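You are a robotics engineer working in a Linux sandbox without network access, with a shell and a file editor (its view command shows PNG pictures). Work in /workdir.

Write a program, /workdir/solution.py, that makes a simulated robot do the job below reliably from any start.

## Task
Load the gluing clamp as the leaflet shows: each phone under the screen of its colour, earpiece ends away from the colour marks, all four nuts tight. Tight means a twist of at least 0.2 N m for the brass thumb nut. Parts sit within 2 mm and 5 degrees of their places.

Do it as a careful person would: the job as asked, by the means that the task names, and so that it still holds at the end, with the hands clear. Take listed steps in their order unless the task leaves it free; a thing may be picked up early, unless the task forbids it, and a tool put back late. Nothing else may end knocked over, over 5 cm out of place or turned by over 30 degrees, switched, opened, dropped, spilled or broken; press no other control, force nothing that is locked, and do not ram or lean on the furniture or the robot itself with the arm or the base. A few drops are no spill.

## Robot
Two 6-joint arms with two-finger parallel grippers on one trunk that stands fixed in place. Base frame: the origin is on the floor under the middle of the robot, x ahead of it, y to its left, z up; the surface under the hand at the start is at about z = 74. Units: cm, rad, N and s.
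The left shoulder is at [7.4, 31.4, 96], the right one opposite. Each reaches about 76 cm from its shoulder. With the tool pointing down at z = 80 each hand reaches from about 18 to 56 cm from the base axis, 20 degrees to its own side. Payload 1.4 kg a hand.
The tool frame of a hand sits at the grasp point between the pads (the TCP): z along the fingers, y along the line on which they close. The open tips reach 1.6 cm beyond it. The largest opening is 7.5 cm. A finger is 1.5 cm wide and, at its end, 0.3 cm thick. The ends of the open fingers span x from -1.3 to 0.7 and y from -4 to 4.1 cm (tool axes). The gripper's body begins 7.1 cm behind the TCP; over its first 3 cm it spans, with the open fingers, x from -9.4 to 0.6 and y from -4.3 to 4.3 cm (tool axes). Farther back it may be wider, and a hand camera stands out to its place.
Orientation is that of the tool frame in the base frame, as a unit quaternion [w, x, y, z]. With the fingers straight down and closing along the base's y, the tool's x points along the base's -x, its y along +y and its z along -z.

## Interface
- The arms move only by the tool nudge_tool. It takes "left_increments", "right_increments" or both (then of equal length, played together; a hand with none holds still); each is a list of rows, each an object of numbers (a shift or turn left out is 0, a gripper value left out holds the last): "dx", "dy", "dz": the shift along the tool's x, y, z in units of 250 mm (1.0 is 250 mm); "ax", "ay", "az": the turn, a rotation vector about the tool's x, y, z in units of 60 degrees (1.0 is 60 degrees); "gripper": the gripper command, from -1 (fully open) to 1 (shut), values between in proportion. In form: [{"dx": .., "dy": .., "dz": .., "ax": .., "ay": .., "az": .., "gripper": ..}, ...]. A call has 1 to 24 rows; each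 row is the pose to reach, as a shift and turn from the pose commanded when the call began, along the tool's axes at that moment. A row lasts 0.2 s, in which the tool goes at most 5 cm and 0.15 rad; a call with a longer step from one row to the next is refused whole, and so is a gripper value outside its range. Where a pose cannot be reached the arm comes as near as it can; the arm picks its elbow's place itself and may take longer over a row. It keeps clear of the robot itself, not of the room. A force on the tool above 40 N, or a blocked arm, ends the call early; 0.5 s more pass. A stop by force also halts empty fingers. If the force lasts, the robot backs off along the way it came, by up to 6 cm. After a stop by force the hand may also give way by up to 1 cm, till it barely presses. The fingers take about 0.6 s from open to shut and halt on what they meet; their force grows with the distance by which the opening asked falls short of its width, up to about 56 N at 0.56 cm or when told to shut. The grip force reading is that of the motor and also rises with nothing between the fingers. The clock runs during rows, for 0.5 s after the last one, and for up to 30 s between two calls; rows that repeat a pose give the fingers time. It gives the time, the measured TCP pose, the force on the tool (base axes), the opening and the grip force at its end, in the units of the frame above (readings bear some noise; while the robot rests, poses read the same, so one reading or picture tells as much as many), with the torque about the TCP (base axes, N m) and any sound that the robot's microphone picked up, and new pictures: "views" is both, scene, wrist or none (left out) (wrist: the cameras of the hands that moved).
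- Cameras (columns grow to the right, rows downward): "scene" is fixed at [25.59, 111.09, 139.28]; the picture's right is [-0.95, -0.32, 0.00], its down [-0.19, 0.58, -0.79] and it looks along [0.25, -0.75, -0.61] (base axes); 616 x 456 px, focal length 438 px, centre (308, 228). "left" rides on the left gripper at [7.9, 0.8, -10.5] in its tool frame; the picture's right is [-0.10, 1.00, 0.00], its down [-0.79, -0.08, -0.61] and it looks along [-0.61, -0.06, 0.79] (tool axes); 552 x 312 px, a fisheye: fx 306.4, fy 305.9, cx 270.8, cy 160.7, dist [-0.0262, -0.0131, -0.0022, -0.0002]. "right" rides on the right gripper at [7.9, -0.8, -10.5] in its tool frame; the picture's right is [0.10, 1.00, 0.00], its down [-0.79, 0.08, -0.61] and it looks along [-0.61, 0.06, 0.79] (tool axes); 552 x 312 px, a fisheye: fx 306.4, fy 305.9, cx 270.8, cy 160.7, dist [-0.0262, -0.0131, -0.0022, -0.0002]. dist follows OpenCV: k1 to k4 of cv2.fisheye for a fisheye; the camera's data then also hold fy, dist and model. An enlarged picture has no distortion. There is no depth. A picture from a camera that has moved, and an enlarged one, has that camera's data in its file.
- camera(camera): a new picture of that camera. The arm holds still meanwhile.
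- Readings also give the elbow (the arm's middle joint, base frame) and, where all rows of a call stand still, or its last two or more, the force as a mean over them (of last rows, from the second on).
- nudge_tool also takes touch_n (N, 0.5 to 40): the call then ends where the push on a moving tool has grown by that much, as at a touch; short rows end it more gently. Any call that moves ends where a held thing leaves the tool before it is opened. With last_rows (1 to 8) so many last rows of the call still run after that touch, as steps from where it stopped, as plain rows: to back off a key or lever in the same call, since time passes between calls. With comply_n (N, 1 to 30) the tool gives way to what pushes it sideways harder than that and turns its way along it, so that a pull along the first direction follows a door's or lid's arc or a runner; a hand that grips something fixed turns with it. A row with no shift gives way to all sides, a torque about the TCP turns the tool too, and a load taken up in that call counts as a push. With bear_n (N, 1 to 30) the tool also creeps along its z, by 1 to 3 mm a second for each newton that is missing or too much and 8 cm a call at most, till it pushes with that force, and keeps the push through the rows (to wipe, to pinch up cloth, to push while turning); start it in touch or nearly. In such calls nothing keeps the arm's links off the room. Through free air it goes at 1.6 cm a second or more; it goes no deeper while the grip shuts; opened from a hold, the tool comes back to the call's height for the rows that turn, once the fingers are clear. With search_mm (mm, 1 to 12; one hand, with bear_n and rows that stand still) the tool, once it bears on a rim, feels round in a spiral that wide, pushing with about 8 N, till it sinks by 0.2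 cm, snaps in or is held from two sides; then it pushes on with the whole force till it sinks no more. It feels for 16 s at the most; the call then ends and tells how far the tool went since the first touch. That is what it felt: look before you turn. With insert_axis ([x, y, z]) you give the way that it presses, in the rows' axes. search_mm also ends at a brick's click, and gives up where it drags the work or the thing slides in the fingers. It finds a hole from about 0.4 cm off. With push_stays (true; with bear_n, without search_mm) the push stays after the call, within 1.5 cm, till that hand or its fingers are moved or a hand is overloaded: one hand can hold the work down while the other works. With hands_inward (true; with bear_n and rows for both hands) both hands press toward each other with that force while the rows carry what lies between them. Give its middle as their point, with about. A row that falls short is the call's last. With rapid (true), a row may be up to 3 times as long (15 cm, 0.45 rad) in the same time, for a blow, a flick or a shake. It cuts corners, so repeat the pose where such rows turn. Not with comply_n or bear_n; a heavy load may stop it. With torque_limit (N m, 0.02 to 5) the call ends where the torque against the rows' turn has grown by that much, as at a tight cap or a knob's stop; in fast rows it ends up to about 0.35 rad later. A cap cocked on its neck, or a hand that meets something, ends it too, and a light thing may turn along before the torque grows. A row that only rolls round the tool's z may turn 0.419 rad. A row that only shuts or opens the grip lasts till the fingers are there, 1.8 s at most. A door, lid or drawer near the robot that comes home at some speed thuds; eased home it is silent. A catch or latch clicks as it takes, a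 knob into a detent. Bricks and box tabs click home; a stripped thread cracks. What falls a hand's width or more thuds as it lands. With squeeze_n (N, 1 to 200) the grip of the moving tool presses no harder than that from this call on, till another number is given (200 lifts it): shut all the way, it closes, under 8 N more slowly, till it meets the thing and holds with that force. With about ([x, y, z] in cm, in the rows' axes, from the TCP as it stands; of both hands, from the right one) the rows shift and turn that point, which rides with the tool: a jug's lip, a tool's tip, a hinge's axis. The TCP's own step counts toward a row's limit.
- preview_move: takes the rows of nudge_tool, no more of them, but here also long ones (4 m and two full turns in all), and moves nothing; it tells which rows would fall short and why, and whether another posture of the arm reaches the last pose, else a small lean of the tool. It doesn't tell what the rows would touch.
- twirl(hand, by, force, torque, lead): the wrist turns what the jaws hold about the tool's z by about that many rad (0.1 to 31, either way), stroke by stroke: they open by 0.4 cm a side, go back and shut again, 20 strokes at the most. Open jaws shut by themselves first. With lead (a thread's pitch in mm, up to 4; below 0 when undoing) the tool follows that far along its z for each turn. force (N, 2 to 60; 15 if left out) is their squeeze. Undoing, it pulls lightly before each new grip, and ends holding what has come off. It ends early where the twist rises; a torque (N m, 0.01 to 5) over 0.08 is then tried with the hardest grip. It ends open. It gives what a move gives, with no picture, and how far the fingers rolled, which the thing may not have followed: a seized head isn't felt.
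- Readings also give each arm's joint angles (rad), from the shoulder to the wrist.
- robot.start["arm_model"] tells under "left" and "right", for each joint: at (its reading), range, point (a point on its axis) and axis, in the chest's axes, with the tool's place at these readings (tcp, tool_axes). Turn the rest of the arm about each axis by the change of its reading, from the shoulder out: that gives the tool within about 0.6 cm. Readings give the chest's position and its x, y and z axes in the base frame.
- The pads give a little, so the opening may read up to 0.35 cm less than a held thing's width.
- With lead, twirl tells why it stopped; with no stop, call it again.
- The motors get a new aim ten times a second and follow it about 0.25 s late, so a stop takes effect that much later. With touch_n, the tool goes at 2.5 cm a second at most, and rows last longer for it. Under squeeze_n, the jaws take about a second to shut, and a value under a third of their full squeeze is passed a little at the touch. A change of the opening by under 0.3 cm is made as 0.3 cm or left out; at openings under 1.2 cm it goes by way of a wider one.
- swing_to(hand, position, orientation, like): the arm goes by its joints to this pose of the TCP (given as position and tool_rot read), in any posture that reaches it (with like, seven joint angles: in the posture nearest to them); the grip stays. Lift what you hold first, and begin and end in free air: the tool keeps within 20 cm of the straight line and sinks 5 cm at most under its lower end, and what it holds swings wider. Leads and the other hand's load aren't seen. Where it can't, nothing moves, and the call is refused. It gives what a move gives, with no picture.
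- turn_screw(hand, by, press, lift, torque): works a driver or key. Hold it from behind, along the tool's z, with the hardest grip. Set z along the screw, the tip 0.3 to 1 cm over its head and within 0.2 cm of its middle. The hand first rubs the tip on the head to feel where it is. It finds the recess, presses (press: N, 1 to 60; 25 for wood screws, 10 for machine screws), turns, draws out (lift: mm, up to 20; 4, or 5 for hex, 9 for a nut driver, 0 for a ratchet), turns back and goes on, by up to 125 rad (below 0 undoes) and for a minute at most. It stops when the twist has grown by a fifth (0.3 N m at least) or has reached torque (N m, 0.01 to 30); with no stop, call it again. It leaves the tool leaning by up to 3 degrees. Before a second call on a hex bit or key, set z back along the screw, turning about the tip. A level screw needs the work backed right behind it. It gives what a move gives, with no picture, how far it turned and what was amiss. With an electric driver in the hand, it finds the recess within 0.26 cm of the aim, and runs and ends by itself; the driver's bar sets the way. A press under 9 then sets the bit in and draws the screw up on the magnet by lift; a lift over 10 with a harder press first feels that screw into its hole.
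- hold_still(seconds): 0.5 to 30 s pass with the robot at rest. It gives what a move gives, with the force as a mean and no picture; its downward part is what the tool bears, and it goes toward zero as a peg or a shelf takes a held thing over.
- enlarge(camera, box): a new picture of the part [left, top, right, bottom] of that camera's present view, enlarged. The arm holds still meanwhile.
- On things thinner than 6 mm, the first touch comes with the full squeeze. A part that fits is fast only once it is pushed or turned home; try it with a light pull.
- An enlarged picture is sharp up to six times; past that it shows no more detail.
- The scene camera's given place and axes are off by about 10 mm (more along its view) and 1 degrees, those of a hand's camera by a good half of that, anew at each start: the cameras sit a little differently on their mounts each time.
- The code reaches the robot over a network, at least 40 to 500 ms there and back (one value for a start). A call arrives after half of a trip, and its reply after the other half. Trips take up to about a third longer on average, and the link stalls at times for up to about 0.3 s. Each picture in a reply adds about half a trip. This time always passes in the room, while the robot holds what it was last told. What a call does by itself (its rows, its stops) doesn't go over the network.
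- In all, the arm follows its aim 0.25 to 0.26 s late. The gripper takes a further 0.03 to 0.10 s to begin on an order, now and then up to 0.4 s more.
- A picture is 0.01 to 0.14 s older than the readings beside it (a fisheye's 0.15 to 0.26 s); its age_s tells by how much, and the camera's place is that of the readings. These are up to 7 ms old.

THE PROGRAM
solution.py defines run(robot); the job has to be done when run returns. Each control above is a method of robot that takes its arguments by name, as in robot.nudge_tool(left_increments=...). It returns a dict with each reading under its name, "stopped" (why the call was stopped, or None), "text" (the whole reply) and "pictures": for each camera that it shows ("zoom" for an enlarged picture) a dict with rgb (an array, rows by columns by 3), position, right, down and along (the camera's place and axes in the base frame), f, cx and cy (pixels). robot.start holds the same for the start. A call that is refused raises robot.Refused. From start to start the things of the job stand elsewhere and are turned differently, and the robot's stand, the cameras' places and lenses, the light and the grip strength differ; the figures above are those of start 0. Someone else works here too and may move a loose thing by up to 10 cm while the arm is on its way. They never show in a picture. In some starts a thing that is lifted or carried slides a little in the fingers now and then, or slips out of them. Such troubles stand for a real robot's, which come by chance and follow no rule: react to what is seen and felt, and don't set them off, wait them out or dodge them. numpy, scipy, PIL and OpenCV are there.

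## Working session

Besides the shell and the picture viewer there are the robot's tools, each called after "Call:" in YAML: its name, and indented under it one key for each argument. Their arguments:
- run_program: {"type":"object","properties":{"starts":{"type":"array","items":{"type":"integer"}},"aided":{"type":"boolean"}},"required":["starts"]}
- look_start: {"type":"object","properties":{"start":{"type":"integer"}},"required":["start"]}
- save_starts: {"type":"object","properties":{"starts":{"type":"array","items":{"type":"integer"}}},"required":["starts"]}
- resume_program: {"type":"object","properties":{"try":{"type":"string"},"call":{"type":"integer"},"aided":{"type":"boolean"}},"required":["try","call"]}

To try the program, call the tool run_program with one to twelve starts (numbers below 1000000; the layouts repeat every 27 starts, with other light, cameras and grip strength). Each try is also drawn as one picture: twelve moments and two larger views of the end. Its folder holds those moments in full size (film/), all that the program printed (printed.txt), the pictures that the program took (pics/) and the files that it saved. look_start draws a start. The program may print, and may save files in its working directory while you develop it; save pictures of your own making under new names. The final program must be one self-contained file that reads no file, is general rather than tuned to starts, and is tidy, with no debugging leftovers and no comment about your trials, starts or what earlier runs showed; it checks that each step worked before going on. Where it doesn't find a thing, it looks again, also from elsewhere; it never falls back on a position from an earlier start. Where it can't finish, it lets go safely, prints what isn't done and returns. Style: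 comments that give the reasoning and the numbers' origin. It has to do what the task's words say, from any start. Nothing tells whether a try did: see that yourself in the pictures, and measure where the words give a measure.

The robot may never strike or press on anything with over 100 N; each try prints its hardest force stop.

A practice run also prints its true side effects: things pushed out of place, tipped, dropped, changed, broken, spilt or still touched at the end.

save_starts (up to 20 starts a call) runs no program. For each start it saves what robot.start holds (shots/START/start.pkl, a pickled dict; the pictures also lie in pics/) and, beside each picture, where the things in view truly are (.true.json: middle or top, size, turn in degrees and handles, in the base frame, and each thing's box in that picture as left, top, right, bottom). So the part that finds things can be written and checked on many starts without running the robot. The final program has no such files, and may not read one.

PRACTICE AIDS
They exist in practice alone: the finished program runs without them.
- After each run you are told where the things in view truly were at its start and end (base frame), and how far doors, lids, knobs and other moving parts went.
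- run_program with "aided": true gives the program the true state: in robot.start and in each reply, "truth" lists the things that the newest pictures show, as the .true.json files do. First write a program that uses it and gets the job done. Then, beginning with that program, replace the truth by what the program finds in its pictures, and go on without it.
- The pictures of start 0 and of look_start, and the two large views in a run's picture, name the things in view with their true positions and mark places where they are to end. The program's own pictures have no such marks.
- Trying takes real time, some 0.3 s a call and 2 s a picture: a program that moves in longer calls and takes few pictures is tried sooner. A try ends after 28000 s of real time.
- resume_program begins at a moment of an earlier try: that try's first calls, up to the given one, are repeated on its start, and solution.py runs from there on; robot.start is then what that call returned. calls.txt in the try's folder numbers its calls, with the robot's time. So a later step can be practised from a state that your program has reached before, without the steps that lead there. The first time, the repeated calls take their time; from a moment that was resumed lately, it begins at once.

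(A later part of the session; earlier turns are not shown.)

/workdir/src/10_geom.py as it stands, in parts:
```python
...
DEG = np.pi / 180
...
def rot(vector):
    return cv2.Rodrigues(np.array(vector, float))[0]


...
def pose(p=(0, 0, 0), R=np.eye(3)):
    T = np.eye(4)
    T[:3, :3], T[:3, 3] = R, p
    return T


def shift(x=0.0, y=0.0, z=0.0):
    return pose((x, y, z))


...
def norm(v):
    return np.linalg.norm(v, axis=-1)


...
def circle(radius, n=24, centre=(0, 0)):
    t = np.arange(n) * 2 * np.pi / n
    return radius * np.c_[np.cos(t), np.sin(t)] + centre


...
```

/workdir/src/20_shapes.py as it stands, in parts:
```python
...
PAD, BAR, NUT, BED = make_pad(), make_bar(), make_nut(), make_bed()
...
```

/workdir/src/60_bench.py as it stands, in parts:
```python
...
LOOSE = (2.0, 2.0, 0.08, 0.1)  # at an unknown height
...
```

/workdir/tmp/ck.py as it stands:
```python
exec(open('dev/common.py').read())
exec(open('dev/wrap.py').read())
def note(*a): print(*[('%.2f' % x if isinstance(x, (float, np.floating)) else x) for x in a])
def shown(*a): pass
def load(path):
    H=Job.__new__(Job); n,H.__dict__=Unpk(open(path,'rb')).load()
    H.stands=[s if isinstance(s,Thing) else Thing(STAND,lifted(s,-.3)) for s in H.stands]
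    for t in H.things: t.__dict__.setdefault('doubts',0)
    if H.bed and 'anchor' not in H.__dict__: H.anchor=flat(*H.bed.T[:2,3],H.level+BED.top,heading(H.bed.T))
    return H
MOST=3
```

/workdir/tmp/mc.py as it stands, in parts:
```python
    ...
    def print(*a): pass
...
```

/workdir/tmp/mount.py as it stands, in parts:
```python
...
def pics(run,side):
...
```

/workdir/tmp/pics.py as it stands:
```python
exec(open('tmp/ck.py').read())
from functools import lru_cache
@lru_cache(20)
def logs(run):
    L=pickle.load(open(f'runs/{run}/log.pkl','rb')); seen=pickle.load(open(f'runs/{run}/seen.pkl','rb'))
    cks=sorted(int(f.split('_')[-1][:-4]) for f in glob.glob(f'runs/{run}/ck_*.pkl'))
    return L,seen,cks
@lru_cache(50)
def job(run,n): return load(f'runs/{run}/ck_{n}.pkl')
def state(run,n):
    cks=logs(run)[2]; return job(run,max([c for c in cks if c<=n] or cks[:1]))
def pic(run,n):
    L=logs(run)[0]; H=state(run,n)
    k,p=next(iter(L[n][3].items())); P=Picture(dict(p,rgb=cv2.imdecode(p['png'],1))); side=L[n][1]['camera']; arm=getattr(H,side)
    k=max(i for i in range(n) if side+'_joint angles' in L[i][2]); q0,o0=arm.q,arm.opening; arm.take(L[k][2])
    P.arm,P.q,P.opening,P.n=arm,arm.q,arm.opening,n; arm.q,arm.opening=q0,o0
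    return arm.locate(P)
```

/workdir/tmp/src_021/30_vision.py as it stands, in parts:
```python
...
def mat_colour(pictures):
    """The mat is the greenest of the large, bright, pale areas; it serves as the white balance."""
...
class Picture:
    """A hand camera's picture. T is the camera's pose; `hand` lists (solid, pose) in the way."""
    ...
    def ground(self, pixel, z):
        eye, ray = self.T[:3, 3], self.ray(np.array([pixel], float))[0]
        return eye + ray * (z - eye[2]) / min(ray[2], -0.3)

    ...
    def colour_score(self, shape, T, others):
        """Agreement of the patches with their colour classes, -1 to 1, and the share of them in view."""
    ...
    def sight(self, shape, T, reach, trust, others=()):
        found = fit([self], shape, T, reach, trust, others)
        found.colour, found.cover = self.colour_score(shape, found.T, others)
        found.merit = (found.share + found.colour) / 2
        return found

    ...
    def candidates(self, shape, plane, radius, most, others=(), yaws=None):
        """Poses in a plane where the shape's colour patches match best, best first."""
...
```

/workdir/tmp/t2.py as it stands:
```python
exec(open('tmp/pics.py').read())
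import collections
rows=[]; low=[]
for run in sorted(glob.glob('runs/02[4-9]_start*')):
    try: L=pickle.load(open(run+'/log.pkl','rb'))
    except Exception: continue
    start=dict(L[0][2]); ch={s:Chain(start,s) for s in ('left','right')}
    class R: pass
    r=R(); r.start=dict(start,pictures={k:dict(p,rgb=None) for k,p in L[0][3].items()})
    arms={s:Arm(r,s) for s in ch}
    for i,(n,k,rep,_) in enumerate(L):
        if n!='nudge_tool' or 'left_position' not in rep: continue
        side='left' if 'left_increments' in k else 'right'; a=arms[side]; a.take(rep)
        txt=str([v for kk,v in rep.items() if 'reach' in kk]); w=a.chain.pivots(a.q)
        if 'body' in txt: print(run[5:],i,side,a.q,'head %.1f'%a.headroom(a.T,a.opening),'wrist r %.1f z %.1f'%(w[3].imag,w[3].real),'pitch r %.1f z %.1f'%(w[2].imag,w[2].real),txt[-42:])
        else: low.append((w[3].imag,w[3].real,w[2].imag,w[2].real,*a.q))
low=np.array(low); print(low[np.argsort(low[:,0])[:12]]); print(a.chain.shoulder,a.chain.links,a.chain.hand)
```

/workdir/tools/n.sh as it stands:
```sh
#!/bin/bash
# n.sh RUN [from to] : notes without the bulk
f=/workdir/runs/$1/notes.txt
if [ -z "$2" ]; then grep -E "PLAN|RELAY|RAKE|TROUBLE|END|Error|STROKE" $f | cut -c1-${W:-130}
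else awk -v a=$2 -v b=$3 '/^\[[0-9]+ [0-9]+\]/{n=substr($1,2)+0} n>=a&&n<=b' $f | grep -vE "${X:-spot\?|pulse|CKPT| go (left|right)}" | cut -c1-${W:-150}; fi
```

View /workdir/tmp/a.png

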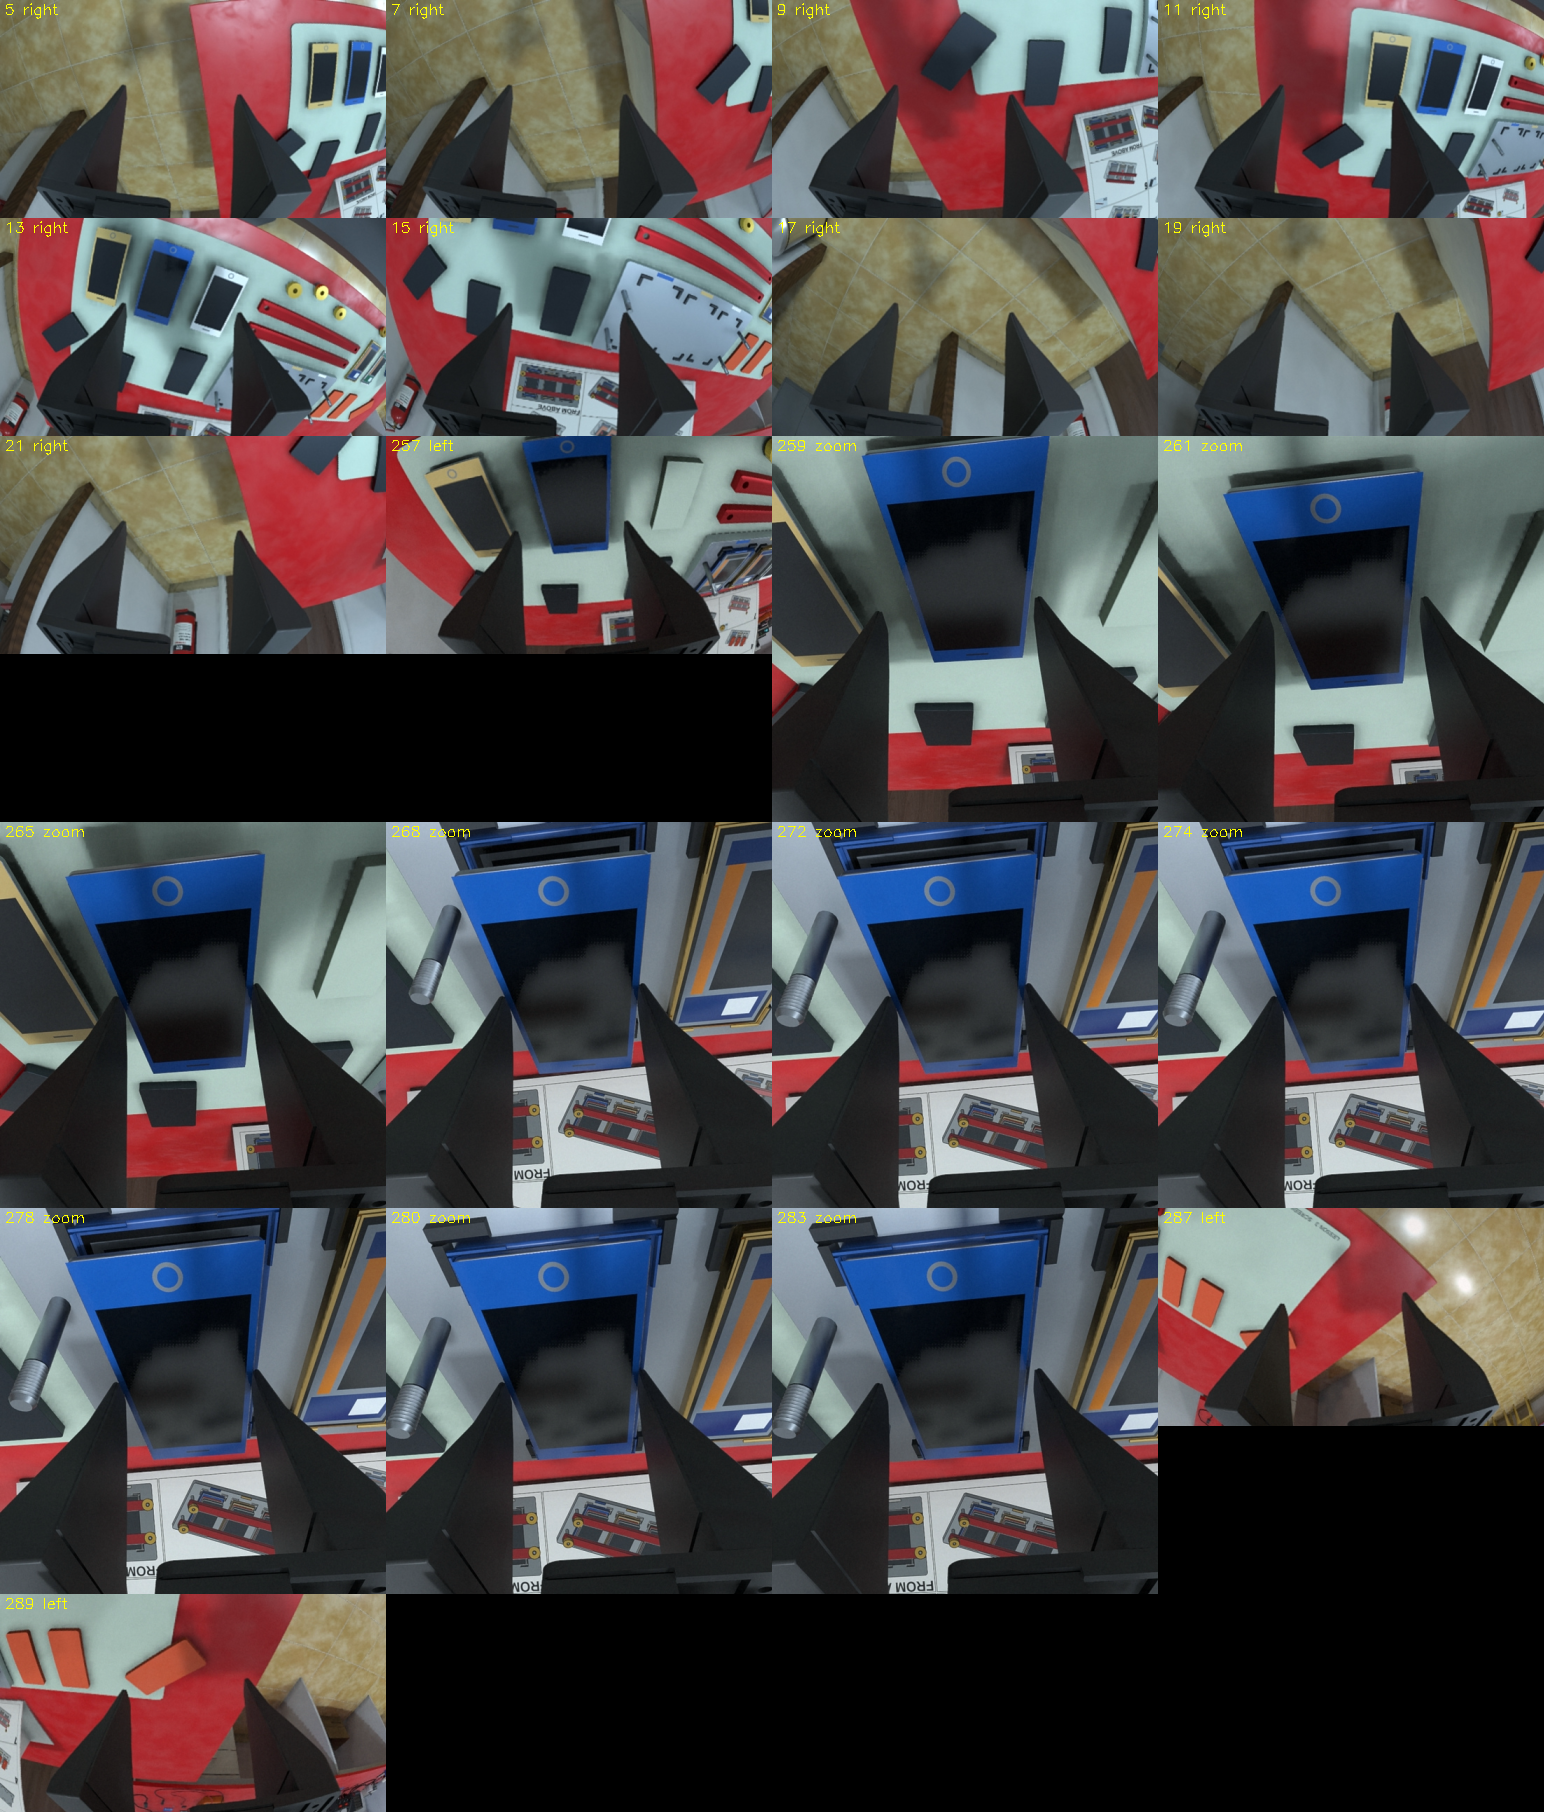

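```bash
cd /workdir && sed -i 's/r.start=dict(start,pictures={k:dict(p,rgb=None) for k,p in L\[0\]\[3\].items()})/r.start=dict(start,pictures={k:dict(position=[0,0,0],right=[1,0,0],down=[0,1,0],along=[0,0,1]) for k in ch})/' tmp/t2.py && timeout 400 python3 tmp/t2.py; cat > tmp/t3.py <<'E'
exec(open('tmp/pics.py').read())
for run in sorted(glob.glob('runs/02[89]_start*')):
    H=state(run[5:],0); print(run[5:],H.right.mat,H.right.mat/H.right.mat[1],H.left.mat,H.left.mat/H.left.mat[1])
p=pic('029_start32',11); print(p.rgb[95:105,372:378].mean((0,1)),p.rgb[150:160,345:350].mean((0,1)), p.rgb[50:56,330:340].mean((0,1)))
E
timeout 170 python3 tmp/t3.py
```

```text
027_start10 907 left [0.50 0.15 2.55 0.19 1.84 1.08] head 0.5 wrist r 23.6 z 95.3 pitch r 21.8 z 102.5 t's body; short by 0.3 cm and 0.017 rad)"]
027_start11 351 left [0.95 0.49 1.94 0.54 2.06 0.85] head 0.7 wrist r 36.2 z 97.5 pitch r 34.9 z 104.8 bot's body; short by 0.6 cm and 0.0 rad)"]
029_start29 956 left [0.98 0.22 2.34 0.24 2.19 1.70] head 1.2 wrist r 28.7 z 97.6 pitch r 26.2 z 104.5 bot's body; short by 1.7 cm and 0.0 rad)"]
029_start29 958 left [0.98 0.22 2.34 0.23 2.19 1.70] head 1.3 wrist r 28.7 z 97.6 pitch r 26.2 z 104.5 t's body; short by 1.1 cm and 0.017 rad)"]
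029_start30 746 left [ 0.95  0.60  2.41  0.82  2.56 -0.32] head 2.5 wrist r 21.4 z 88.5 pitch r 26.1 z 94.2 ot's body; short by 0.0 cm and 0.07 rad)"]
029_start30 748 left [ 0.95  0.60  2.41  0.81  2.56 -0.33] head 2.6 wrist r 21.4 z 88.5 pitch r 26.0 z 94.2 t's body; short by 0.9 cm and 0.052 rad)"]
029_start30 755 left [ 0.92  0.63  2.40  0.75  2.62 -0.47] head 3.7 wrist r 22.0 z 87.8 pitch r 26.4 z 93.8 t's body; short by 0.3 cm and 0.035 rad)"]
029_start30 757 left [ 0.92  0.63  2.40  0.74  2.62 -0.47] head 3.7 wrist r 22.0 z 87.8 pitch r 26.3 z 93.8 t's body; short by 0.9 cm and 0.035 rad)"]
029_start30 762 left [ 0.93  0.61  2.41  0.75  2.62 -0.50] head 3.3 wrist r 21.7 z 88.0 pitch r 26.1 z 94.0 ot's body; short by 1.1 cm and 0.07 rad)"]
029_start30 764 left [ 0.93  0.61  2.41  0.75  2.62 -0.50] head 3.4 wrist r 21.7 z 88.0 pitch r 26.0 z 94.0 t's body; short by 0.9 cm and 0.035 rad)"]
029_start30 769 left [ 0.93  0.61  2.41  0.76  2.62 -0.49] head 3.4 wrist r 21.8 z 88.1 pitch r 26.2 z 94.1 ot's body; short by 1.1 cm and 0.07 rad)"]
029_start30 771 left [ 0.93  0.61  2.41  0.75  2.62 -0.49] head 3.4 wrist r 21.7 z 88.1 pitch r 26.1 z 94.0 t's body; short by 0.9 cm and 0.035 rad)"]
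029_start30 776 left [ 0.93  0.62  2.40  0.75  2.62 -0.50] head 3.4 wrist r 21.8 z 88.0 pitch r 26.2 z 94.0 ot's body; short by 1.1 cm and 0.07 rad)"]
029_start30 778 left [ 0.93  0.62  2.41  0.74  2.62 -0.50] head 3.4 wrist r 21.8 z 87.9 pitch r 26.1 z 93.9 t's body; short by 0.9 cm and 0.035 rad)"]
029_start30 783 left [ 0.93  0.61  2.41  0.75  2.62 -0.49] head 3.3 wrist r 21.7 z 88.0 pitch r 26.1 z 94.0 ot's body; short by 1.1 cm and 0.07 rad)"]
029_start30 785 left [ 0.93  0.62  2.41  0.75  2.62 -0.49] head 3.4 wrist r 21.7 z 88.0 pitch r 26.1 z 93.9 t's body; short by 0.9 cm and 0.035 rad)"]
029_start30 790 left [ 0.93  0.61  2.41  0.75  2.62 -0.50] head 3.4 wrist r 21.8 z 88.1 pitch r 26.1 z 94.1 ot's body; short by 1.1 cm and 0.07 rad)"]
029_start30 792 left [ 0.93  0.61  2.41  0.75  2.62 -0.50] head 3.4 wrist r 21.7 z 88.0 pitch r 26.0 z 94.0 t's body; short by 0.9 cm and 0.035 rad)"]
029_start30 797 left [ 0.93  0.61  2.41  0.75  2.62 -0.50] head 3.4 wrist r 21.7 z 88.0 pitch r 26.1 z 94.0 ot's body; short by 1.1 cm and 0.07 rad)"]
029_start30 799 left [ 0.93  0.61  2.41  0.75  2.62 -0.50] head 3.4 wrist r 21.7 z 88.0 pitch r 26.1 z 94.0 t's body; short by 0.9 cm and 0.035 rad)"]
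029_start30 804 left [ 0.93  0.61  2.40  0.75  2.62 -0.50] head 3.5 wrist r 21.8 z 88.0 pitch r 26.2 z 94.0 ot's body; short by 1.1 cm and 0.07 rad)"]
029_start30 806 left [ 0.93  0.61  2.40  0.75  2.62 -0.50] head 3.5 wrist r 21.8 z 88.0 pitch r 26.2 z 94.0 t's body; short by 0.9 cm and 0.035 rad)"]
[[ 15.67  92.42  11.60  98.60  -0.67   0.04   3.00  -0.48   1.31   1.80]
 [ 15.98  95.01  16.07 102.41   0.48  -0.05   2.77   0.43   2.20   1.86]
 [ 16.03  99.82  16.21 107.22   0.48  -0.25   2.67   0.75   2.20   1.86]
 [ 16.44  93.76  11.19  98.97   0.21  -0.01   3.01  -0.65   1.34  -0.39]
 [ 16.47  99.80  16.89 107.20   0.45  -0.22   2.64   0.77   2.16   1.84]
 [ 16.56  95.95  16.87 103.35   0.45  -0.07   2.73   0.52   2.17   1.85]
 [ 17.01  96.39  14.54 103.37   0.46  -0.17   2.81   0.16   1.69  -0.83]
 [ 17.42  90.11  12.49  95.62  -0.67   0.35   2.97  -0.91   1.30   1.80]
 [ 17.60  90.07  12.70  95.61  -0.67   0.35   2.97  -0.90   1.30   1.79]
 [ 17.61  90.27  12.83  95.91  -0.67   0.32   2.96  -0.85   1.30   1.79]
 [ 17.64  90.22  12.80  95.82  -0.67   0.33   2.96  -0.87   1.30   1.79]
 [ 17.64  90.12  12.78  95.70  -0.68   0.34   2.96  -0.88   1.30   1.79]]
(96+2.003396174569393j) [26.40+0.00j 24.49-6.00j  7.40-0.01j] [ 4.40 -0.00 16.63]
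028_start0 [177.00 199.00 178.00] [0.89 1.00 0.89] [164.00 187.00 174.00] [0.88 1.00 0.93]
028_start10 [193.00 213.00 207.00] [0.91 1.00 0.97] [184.00 213.00 207.00] [0.86 1.00 0.97]
028_start11 [151.00 170.00 158.00] [0.89 1.00 0.93] [156.00 179.00 169.00] [0.87 1.00 0.94]
028_start12 [160.00 181.00 175.00] [0.88 1.00 0.97] [165.00 188.00 181.00] [0.88 1.00 0.96]
028_start13 [188.00 210.00 195.00] [0.90 1.00 0.93] [161.00 179.00 160.00] [0.90 1.00 0.89]
028_start2 [151.00 167.00 151.00] [0.90 1.00 0.90] [138.00 167.00 155.00] [0.83 1.00 0.93]
028_start3 [172.00 201.00 194.00] [0.86 1.00 0.97] [146.00 170.00 163.00] [0.86 1.00 0.96]
028_start4 [182.00 204.00 196.00] [0.89 1.00 0.96] [181.00 209.00 204.00] [0.87 1.00 0.98]
028_start6 [190.00 217.00 207.00] [0.88 1.00 0.95] [203.00 215.00 195.00] [0.94 1.00 0.91]
028_start7 [178.00 196.00 186.00] [0.91 1.00 0.95] [170.00 189.00 180.00] [0.90 1.00 0.95]
028_start8 [169.00 192.00 186.00] [0.88 1.00 0.97] [155.00 183.00 180.00] [0.85 1.00 0.98]
028_start9 [187.00 196.00 179.00] [0.95 1.00 0.91] [183.00 198.00 177.00] [0.92 1.00 0.89]
029_start28 [165.00 182.00 165.00] [0.91 1.00 0.91] [146.00 163.00 151.00] [0.90 1.00 0.93]
029_start29 [172.00 195.00 179.00] [0.88 1.00 0.92] [154.00 176.00 161.00] [0.88 1.00 0.91]
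029_start30 [173.00 194.00 178.00] [0.89 1.00 0.92] [187.00 207.00 188.00] [0.90 1.00 0.91]
029_start31 [141.00 164.00 156.00] [0.86 1.00 0.95] [155.00 178.00 161.00] [0.87 1.00 0.90]
029_start32 [140.00 147.00 129.00] [0.95 1.00 0.88] [154.00 176.00 169.00] [0.88 1.00 0.96]
029_start33 [162.00 194.00 175.00] [0.84 1.00 0.90] [183.00 202.00 183.00] [0.91 1.00 0.91]
029_start35 [171.00 189.00 178.00] [0.90 1.00 0.94] [166.00 191.00 181.00] [0.87 1.00 0.95]
029_start38 [147.00 164.00 155.00] [0.90 1.00 0.95] [164.00 182.00 167.00] [0.90 1.00 0.92]
029_start39 [169.00 189.00 181.00] [0.89 1.00 0.96] [130.00 144.00 138.00] [0.90 1.00 0.96]
029_start40 [189.00 212.00 203.00] [0.89 1.00 0.96] [189.00 221.00 213.00] [0.86 1.00 0.96]
029_start66 [178.00 200.00 171.00] [0.89 1.00 0.85] [175.00 196.00 176.00] [0.89 1.00 0.90]
029_start93 [163.00 192.00 185.00] [0.85 1.00 0.96] [162.00 195.00 187.00] [0.83 1.00 0.96]
[134.18 167.08 167.47] [30.68 31.54 33.16] [179.52 186.02 157.87]
```

```bash
cd /workdir && X="spot\?|pulse|CKPT| go (left|right)" W=170 tools/n.sh 029_start38 765 792 | head -60; python3 tools/ov.py 029_start38 4 0.75 766:802
```

```text
[765 1422] direct cost 0.00
[765 1422] PLAN nut [26.75 40.74 75.44] to [ -3.60 -13.30   5.70] hold [-0.40  0.00  0.70] 0.00 roll 0.00
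[767 1426]   spot nut 0.93 1.00 1.00 126 [ 0.11  0.08  0.23 -0.13 -0.08  0.00]
[769 1429]   spot nut 0.95 1.00 1.00 124 [ 0.02  0.01 -0.05 -0.01  0.00 -0.00]
[771 1432]   spot nut 0.90 1.00 1.00 117 [-0.05 -0.01  0.04  0.00  0.01  0.00]
[771 1432]   down to nut [ 0.08  0.03 -0.01]
[771 1432] before grip 180.00 [ 0.08  0.03 -0.01 -0.00 -0.00  0.00]
[773 1437] gripped 2.38 16.90 [ 0.17  0.06  0.03  0.00 -0.01  0.00]
[775 1439]   held 1.00 0.98 77 [ 0.08  0.02 -0.01  0.00  0.00  0.00] [0.05 0.01 0.08]
[775 1439] carry at 84.77
[776 1442] TROUBLE the left arm stopped: stopped in row 7 (left hand): the held thing left the tool; the commanded pose is now the measured one
[783 1452] stock 
  nut [57.40 14.29 79.16] -0 t38 n1 v0.07 -
[785 1457] stock 
  nut [54.75 15.80 81.49] 0 t1 n1 v0.26 - 
  nut [57.40 14.29 79.16] -0 t38 n1 v0.07 -
[787 1462] stock 
  nut [54.75 15.80 81.49] 0 t1 n1 v0.26 - 
  nut [57.40 14.29 79.16] -0 t38 n1 v0.07 -
[789 1468] stock 
  nut [54.75 15.80 81.49] 0 t1 n1 v0.26 - 
  nut [57.40 14.29 79.16] -0 t38 n1 v0.07 -
[791 1473] stock 
  nut [54.75 15.80 81.49] 0 t1 n1 v0.26 - 
  nut [57.40 14.29 79.16] -0 t38 n1 v0.07 -
```

View /workdir/tmp/a.png

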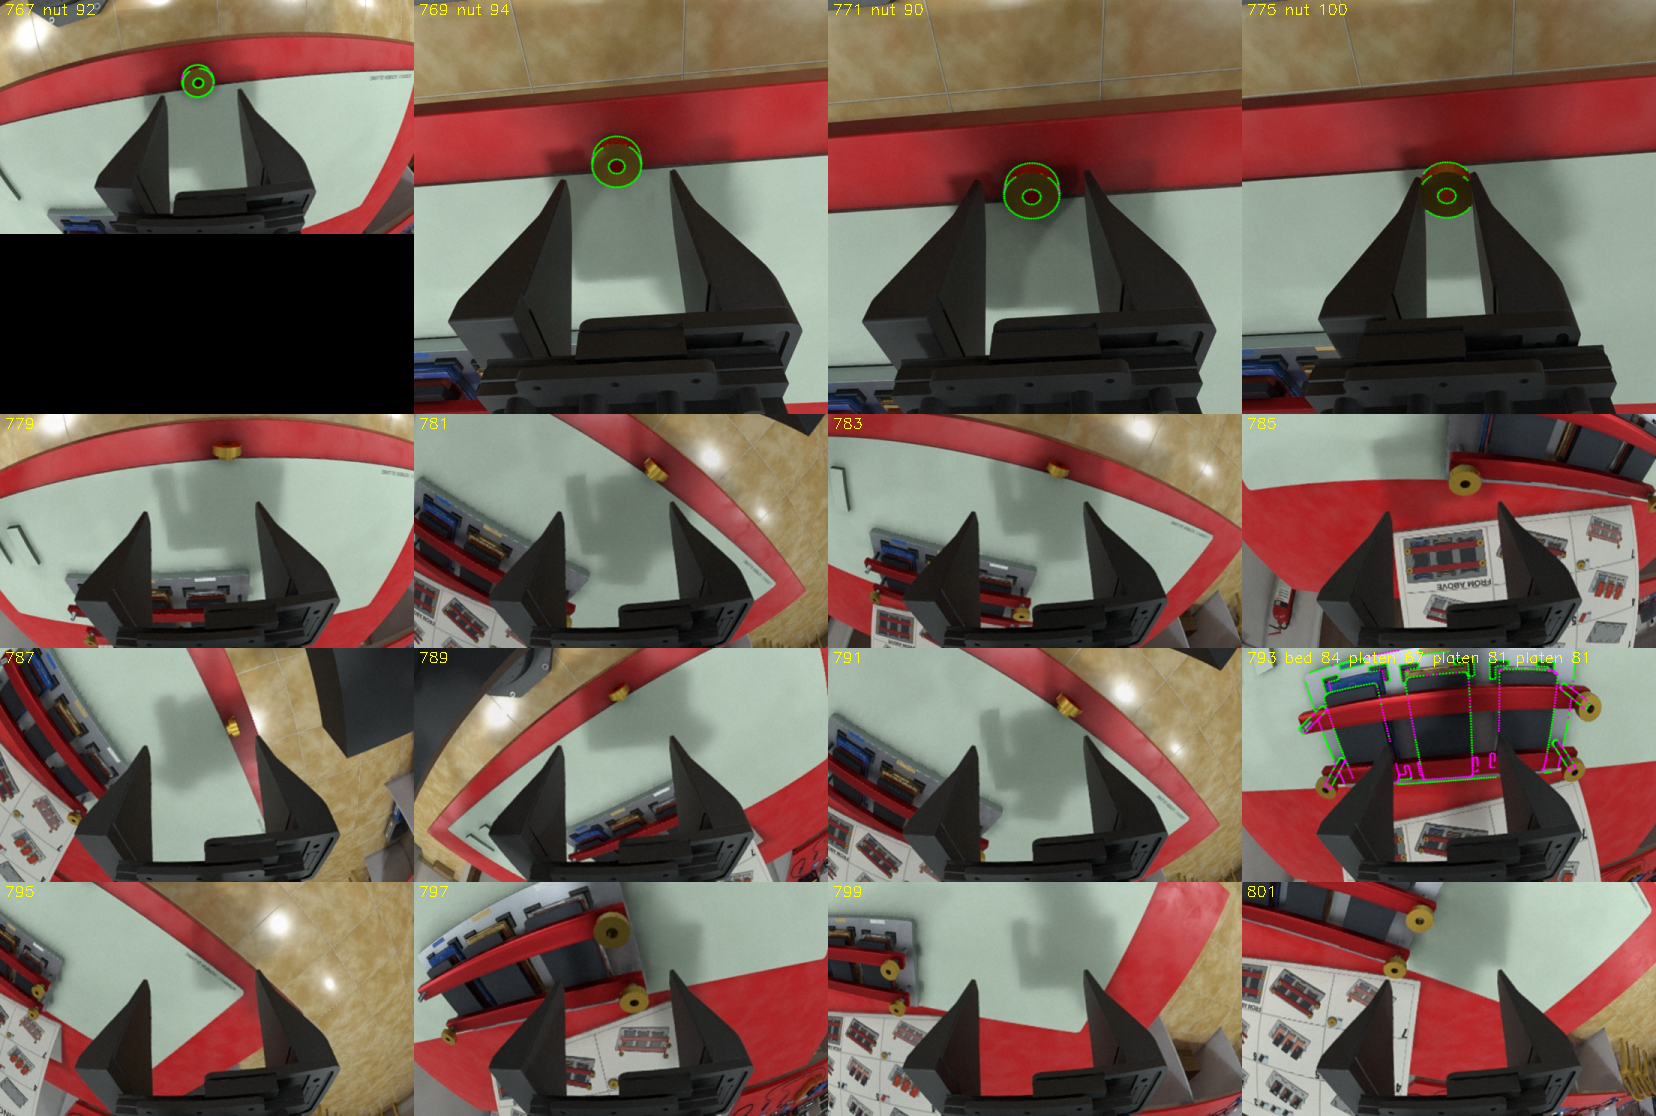

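```bash
cd /workdir && for r in runs/02[4-9]_start*; do awk -v r=${r#runs/} '/PLAN|RELAY/{p=$0} /carry at/{c=$NF} /TROUBLE.*(left the|tipped)/{print r, substr(p,1,52), "| carry", c, "|", $1, substr($0,index($0,"TROUBLE")+8,60)}' $r/notes.txt; done | cut -c1-190; ls -d runs/02[4-9]_start* | wc -l
```

```text
027_start10 [569 1047] PLAN platen [35.68  3.32 76.19] to [ 0.00 | carry 80.74 | [636 the left arm stopped: stopped in row 13 (left hand): the hel
027_start11 [183 476] PLAN white phone [37.64 49.69 75.04] to [0 | carry 77.35 | [196 the left arm stopped: stopped in row 6 (left hand): the held
027_start11 [322 726] PLAN gold screen [36.06 -9.78 75.34] to [0 | carry 78.87 | [341 the left arm stopped: stopped in row 11 (left hand): the hel
027_start13 [383 745] PLAN pad [56.71 56.42 74.78] to [ 0.00 -8. | carry 79.67 | [398 the left arm stopped: stopped in row 12 (left hand): the hel
027_start13 [437 823] PLAN platen [58.69  4.53 74.62] to [0.00 8 | carry 80.32 | [450 the left arm stopped: stopped in row 6 (left hand): the held
028_start10 [518 966] PLAN platen [35.88  3.69 76.22] to [ 0.00  | carry 78.44 | [532 the left arm stopped: stopped in row 6 (left hand): the held
028_start11 [565 1174] PLAN bar [39.31 29.72 74.96] to [-3.60  0 | carry 80.51 | [575 the left arm stopped: stopped in row 6 (left hand): the held
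028_start11 [870 1774] PLAN nut [28.92 29.04 75.90] to [ 3.60 13 | carry 84.14 | [879 the left arm stopped: stopped in row 5 (left hand): the held
028_start7 [138 316] PLAN blue phone [38.86 44.13 74.88] to [ 0 | carry 78.61 | [154 the left arm stopped: stopped in row 11 (left hand): the hel
028_start7 [217 455] PLAN white screen [37.24 -1.73 75.36] to [ | carry 78.85 | [231 the left arm stopped: stopped in row 9 (left hand): the held
028_start8 [449 805] RELAY right platen [ 53.51 -19.03  74.94]  | carry 78.38 | [464 the right arm stopped: stopped in row 13 (right hand): the h
028_start8 [555 991] PLAN bar [40.38 24.99 75.26] to [3.60 0.00 | carry 84.11 | [569 the left arm stopped: stopped in row 4 (left hand): the held
029_start30 [317 646] PLAN pad [51.96 63.85 74.98] to [ 0.00 -8. | carry 79.77 | [329 the left arm stopped: stopped in row 11 (left hand): the hel
029_start35 [216 464] PLAN blue screen [42.81 -5.07 75.41] to [  | carry 78.96 | [233 the left arm stopped: stopped in row 14 (left hand): the hel
029_start35 [440 820] PLAN pad [58.39 64.74 75.11] to [ 0.00 -8. | carry 79.77 | [451 the left arm stopped: stopped in row 6 (left hand): the held
029_start38 [765 1422] PLAN nut [26.75 40.74 75.44] to [ -3.60 - | carry 84.77 | [776 the left arm stopped: stopped in row 7 (left hand): the held
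029_start40 [102 245] RELAY left blue phone [41.73 68.69 74.73]  | carry 77.39 | [114 the left arm stopped: stopped in row 14 (left hand): the hel
39
```

```bash
cd /workdir && python3 - <<'E'
import pickle,cv2,numpy as np
L=pickle.load(open('runs/029_start38/log.pkl','rb')); ims=[]
for n,(u,v) in ((779,(303,49)),(781,(322,75)),(783,(306,73)),(787,(310,105)),(789,(274,58)),(791,(320,76))):
    im=cv2.imdecode(L[n][3]['left']['png'],1)[v-35:v+35,u-35:u+35]
    ims.append(cv2.resize(im,None,fx=3.5,fy=3.5,interpolation=cv2.INTER_CUBIC))
cv2.imwrite('tmp/a.png',np.hstack(ims)[...,::-1])
E
```

```text
(no output)
```

View /workdir/tmp/a.png

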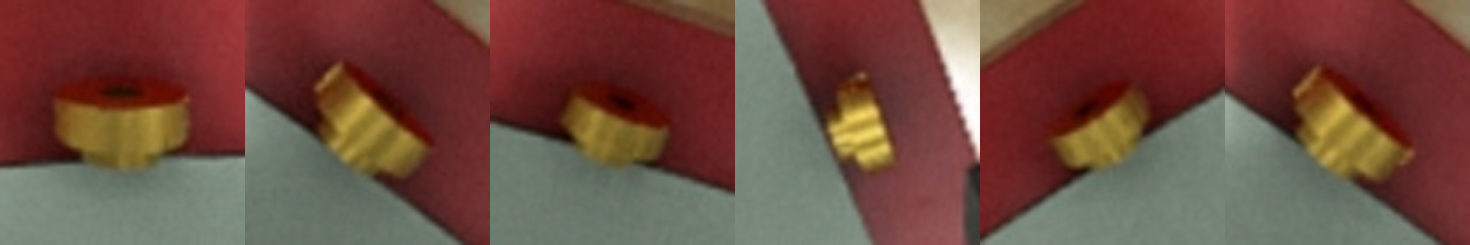

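```bash
cd /workdir && cat > tmp/t3.py <<'E'
exec(open('tmp/pics.py').read())
def mat2(pictures):
    c = np.vstack([p.rgb[::3, ::3].reshape(-1, 3) for p in pictures]).astype(float) + 1
    r, g, b = np.log(c.T)
    chroma = np.c_[r - b, 2 * g - r - b]
    weights = (c[:, 1] > 80) * (c.max(1) < 250) * (np.abs(r - b) < 0.35) * chroma[:, 1].clip(0, 0.25) ** 2
    counts, *bins = np.histogram2d(*chroma.T, 70, [(-0.35, 0.35), (-0.1, 0.6)], weights=weights)
    H=cv2.GaussianBlur(counts, (0, 0), 2.0)
    i,j = np.unravel_index(H.argmax(), counts.shape)
    peak=np.array([bins[0][i],bins[1][j]])+0.005
    H2=H.copy(); cv2.circle(H2,(int(j),int(i)),10,0,-1)
    return np.median(c[(norm(chroma - peak) < 0.05) & (weights > 0)], axis=0), H2.max()/H.max()
def mat3(pictures):
    c = np.vstack([p.rgb[::3, ::3].reshape(-1, 3) for p in pictures]).astype(float) + 1
    r, g, b = np.log(c.T)
    green = 2 * g - r - b
    keep=(c[:, 1] > 80) & (np.abs(r - b) < 0.3)
    c,green=c[keep],green[keep]
    low, high = np.percentile(green, (60, 90))
    return np.median(c[(green >= low) & (green <= high)], axis=0)
for run in sorted(glob.glob('runs/02[789]_start*')):
    L=pickle.load(open(run+'/log.pkl','rb')); out=[]
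    for side in ('right','left'):
        P=[Picture(dict(p[side],rgb=cv2.imdecode(p[side]['png'],1))) for n,k,r,p in L[:70] if n=='camera' and k['camera']==side][:6]
        if len(P)<6: continue
        a=mat_colour(P); b,s=mat2(P); c=mat3(P)
        out.append('%s %s %s(%.2f) %s'%(side[0],a.astype(int),b.astype(int),s,c.astype(int)))
    print(run[5:],*out)
E
timeout 400 python3 tmp/t3.py
```

```text
027_start1 r [160 183 168] [158 181 167](0.07) [163 186 171] l [144 162 146] [144 162 147](0.06) [145 164 148]
027_start10 r [196 217 211] [207 192 149](0.76) [198 209 188] l [181 211 205] [182 212 205](0.11) [185 210 203]
027_start11 r [152 171 159] [153 173 161](0.39) [157 172 159] l [154 177 168] [153 175 166](0.09) [159 182 172]
027_start12 r [158 178 173] [165 188 181](0.70) [167 179 172] l [165 188 181] [164 187 181](0.37) [165 181 175]
027_start13 r [188 209 195] [187 208 194](0.23) [189 209 194] l [160 176 159] [160 176 158](0.03) [164 180 162]
027_start2 r [149 165 150] [148 163 148](0.07) [150 165 151] l [139 167 155] [138 166 155](0.16) [141 167 154]
027_start3 r [172 201 192] [169 205 203](0.54) [166 185 167] l [147 172 165] [144 168 161](0.11) [148 171 161]
027_start4 r [182 204 196] [180 170 130](0.95) [181 196 182] l [180 208 203] [182 211 207](0.36) [176 199 187]
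027_start5 r [191 207 182] [193 210 184](0.04) [195 212 186] l [191 213 187] [193 214 188](0.08) [195 217 191]
027_start6 r [189 216 206] [190 217 206](0.55) [191 210 198] l [202 214 193] [201 212 192](0.02) [206 217 196]
027_start8 r [165 187 180] [157 150 113](0.94) [167 179 169] l [157 185 181] [151 179 175](0.19) [154 179 173]
027_start9 r [187 196 180] [185 194 177](0.05) [193 200 182] l [180 195 175] [180 193 174](0.02) [184 197 177]
028_start0 r [177 199 178] [177 200 178](0.17) [183 201 178] l [162 186 173] [161 184 172](0.07) [167 190 177]
028_start10 r [196 217 210] [207 192 149](0.77) [198 209 187] l [182 212 206] [182 212 206](0.11) [185 211 203]
028_start11 r [153 172 160] [154 174 161](0.39) [157 172 159] l [154 177 167] [153 176 167](0.09) [159 182 172]
028_start12 r [158 178 173] [165 188 181](0.70) [167 179 172] l [165 187 181] [164 187 181](0.36) [165 181 175]
028_start13 r [188 209 195] [187 208 194](0.23) [189 209 194] l [160 176 159] [160 176 158](0.03) [164 180 162]
028_start2 r [150 165 150] [148 163 148](0.07) [151 166 151] l [139 167 156] [138 166 155](0.16) [141 167 154]
028_start3 r [173 202 195] [170 206 204](0.53) [167 186 168] l [148 173 165] [144 168 161](0.12) [148 171 161]
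028_start4 r [183 204 197] [180 170 130](0.95) [180 196 183] l [180 208 203] [182 210 206](0.36) [176 199 187]
028_start6 r [189 216 206] [190 217 206](0.54) [191 209 197] l [202 214 193] [201 212 192](0.02) [205 217 196]
028_start7 r [179 198 187] [176 194 184](0.22) [179 196 185] l [169 188 179] [167 185 177](0.07) [170 189 180]
028_start8 r [165 189 182] [157 150 113](0.94) [167 180 170] l [156 185 181] [151 179 176](0.19) [154 180 173]
028_start9 r [187 196 180] [185 194 177](0.05) [193 200 182] l [181 195 175] [180 193 174](0.02) [184 197 177]
029_start28 r [165 183 166] [163 179 162](0.04) [168 185 167] l [147 164 153] [145 162 151](0.03) [148 165 154]
029_start29 r [173 195 179] [170 192 176](0.19) [174 194 179] l [151 172 158] [150 171 157](0.11) [155 177 162]
029_start30 r [173 194 178] [170 191 175](0.10) [174 194 178] l [186 207 188] [181 201 183](0.03) [187 208 189]
029_start31 r [141 164 155] [142 167 158](0.53) [146 168 153] l [154 175 160] [153 175 159](0.09) [157 179 162]
029_start32 r [142 150 138] [156 194 194](0.34) [141 156 152] l [155 177 169] [152 174 167](0.06) [156 177 170]
029_start33 r [162 195 176] [165 204 192](0.51) [160 184 153] l [185 204 186] [187 205 187](0.10) [187 205 186]
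029_start35 r [172 190 180] [171 193 181](0.41) [176 195 179] l [165 189 179] [165 189 180](0.15) [168 191 181]
029_start38 r [149 167 158] [148 169 159](0.50) [153 171 158] l [161 178 163] [162 179 164](0.03) [166 183 169]
029_start39 r [170 190 181] [170 191 182](0.43) [175 192 182] l [132 146 140] [129 143 137](0.20) [130 143 137]
029_start40 r [188 211 201] [206 198 149](0.94) [195 219 192] l [190 223 214] [184 216 208](0.26) [194 222 205]
029_start66 r [178 200 171] [175 196 168](0.09) [178 200 171] l [173 194 175] [173 193 174](0.13) [175 196 176]
029_start93 r [164 193 186] [162 193 185](0.63) [161 187 174] l [165 198 190] [160 193 187](0.33) [165 191 175]
```

```bash
cd /workdir && cat > tmp/t4.py <<'E'
exec(open('tmp/pics.py').read())
run='029_start38'; ims=[]
for n in (779,781,783,787,789,791):
    p=pic(run,n); H=state(run,n)
    x,y,_=p.ground((270,110),H.level)
    for h in (-0.5,1.3):
      for T in p.candidates(NUT,shift(x,y,H.level+NUT.top+h),28,6):
        if norm(T[:2,3]-(26.5,41.7))<3:
            s=p.sight(NUT,T,0.6,LOOSE); s0=NUT and p.colour_score(NUT,T,())
            mid=T[:3,3]-(0,0,0.3)
            tr=[p.sight(NUT,pose(mid,rot((*a,0)))@shift(z=0.45),0.5,(1.0,0.3,0.3,0.05)) for a in circle(np.pi/2,12)]
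            tr.sort(key=lambda s:-s.share); b=tr[0]
            print(n,h,T[:3,3],'c0 %.2f up %.2f %.2f'%(s0[0],s.share,s.colour),'| side',*['%.2f %.2f n%d'%(b.share,b.colour,b.count)+str(b.T[:3,2]) for b in tr[:1]],b.T[:3,3],[('%.2f'%t.share,int(np.arctan2(t.T[1,2],t.T[0,2])/DEG)) for t in tr[1:5]])
E
timeout 400 python3 tmp/t4.py
```

```text
779 -0.5 [26.50 41.73 75.22] c0 0.52 up 0.58 0.53 | side 0.99 -0.14 n94[-1.00  0.03  0.03] [26.11 41.57 75.07] [('0.99', -1), ('0.61', 89), ('0.60', -149), ('0.57', 60)]
779 1.3 [25.90 41.43 77.02] c0 0.52 up 0.57 0.53 | side 0.77 0.74 n54[ 1.00 -0.02  0.05] [26.57 41.45 76.57] [('0.73', 178), ('0.59', 90), ('0.57', -28), ('0.48', -90)]
781 -0.5 [26.94 41.72 75.22] c0 0.56 up 0.42 0.55 | side 0.58 0.88 n40[ 0.87  0.46 -0.17] [27.06 41.81 74.92] [('0.54', -179), ('0.54', 0), ('0.51', 60), ('0.49', -59)]
781 1.3 [26.04 41.12 77.02] c0 0.49 up 0.53 0.50 | side 0.76 0.56 n53[ 1.00 -0.05  0.05] [26.72 40.97 76.62] [('0.57', 29), ('0.54', -149), ('0.53', -90), ('0.49', 178)]
783 -0.5 [26.65 41.66 75.22] c0 0.54 up 0.53 0.54 | side 0.88 -0.18 n84[-1.00  0.02 -0.00] [26.16 41.56 74.89] [('0.80', 0), ('0.70', 89), ('0.64', 59), ('0.57', 30)]
783 1.3 [25.75 41.06 77.02] c0 0.48 up 0.62 0.48 | side 0.69 0.67 n48[ 1.00 -0.02  0.09] [26.47 41.05 76.67] [('0.68', 178), ('0.62', 89), ('0.60', 30), ('0.58', 150)]
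787 -0.5 [26.60 41.84 75.22] c0 0.68 up 0.49 0.62 | side 0.76 0.57 n54[-1.00  0.04 -0.03] [26.10 41.95 74.91] [('0.74', -1), ('0.73', -90), ('0.68', 90), ('0.58', -28)]
787 1.3 [26.60 40.94 77.02] c0 0.57 up 0.47 0.57 | side 0.68 0.46 n48[-1.00  0.04 -0.07] [25.93 41.04 76.71] [('0.59', -90), ('0.56', 149), ('0.51', 59), ('0.49', -29)]
789 -0.5 [26.69 41.45 75.22] c0 0.57 up 0.61 0.53 | side 0.80 0.87 n56[ 1.00 -0.02 -0.03] [27.12 41.50 74.89] [('0.69', 178), ('0.62', 29), ('0.61', -29), ('0.59', -118)]
789 1.3 [25.79 41.75 77.02] c0 0.44 up 0.52 0.49 | side 0.70 0.72 n49[ 1.00 -0.03  0.03] [26.59 41.74 76.70] [('0.66', 178), ('0.56', 28), ('0.52', -31), ('0.49', 119)]
791 -0.5 [26.90 41.69 75.22] c0 0.58 up 0.40 0.60 | side 0.61 0.59 n43[ 1.00 -0.02 -0.04] [27.35 41.50 74.95] [('0.55', -28), ('0.54', 31), ('0.52', -119), ('0.51', 89)]
791 1.3 [26.00 41.09 77.02] c0 0.49 up 0.51 0.48 | side 0.71 0.79 n49[0.87 0.49 0.05] [26.57 41.24 76.62] [('0.67', -2), ('0.61', -150), ('0.56', 177), ('0.54', 120)]
```

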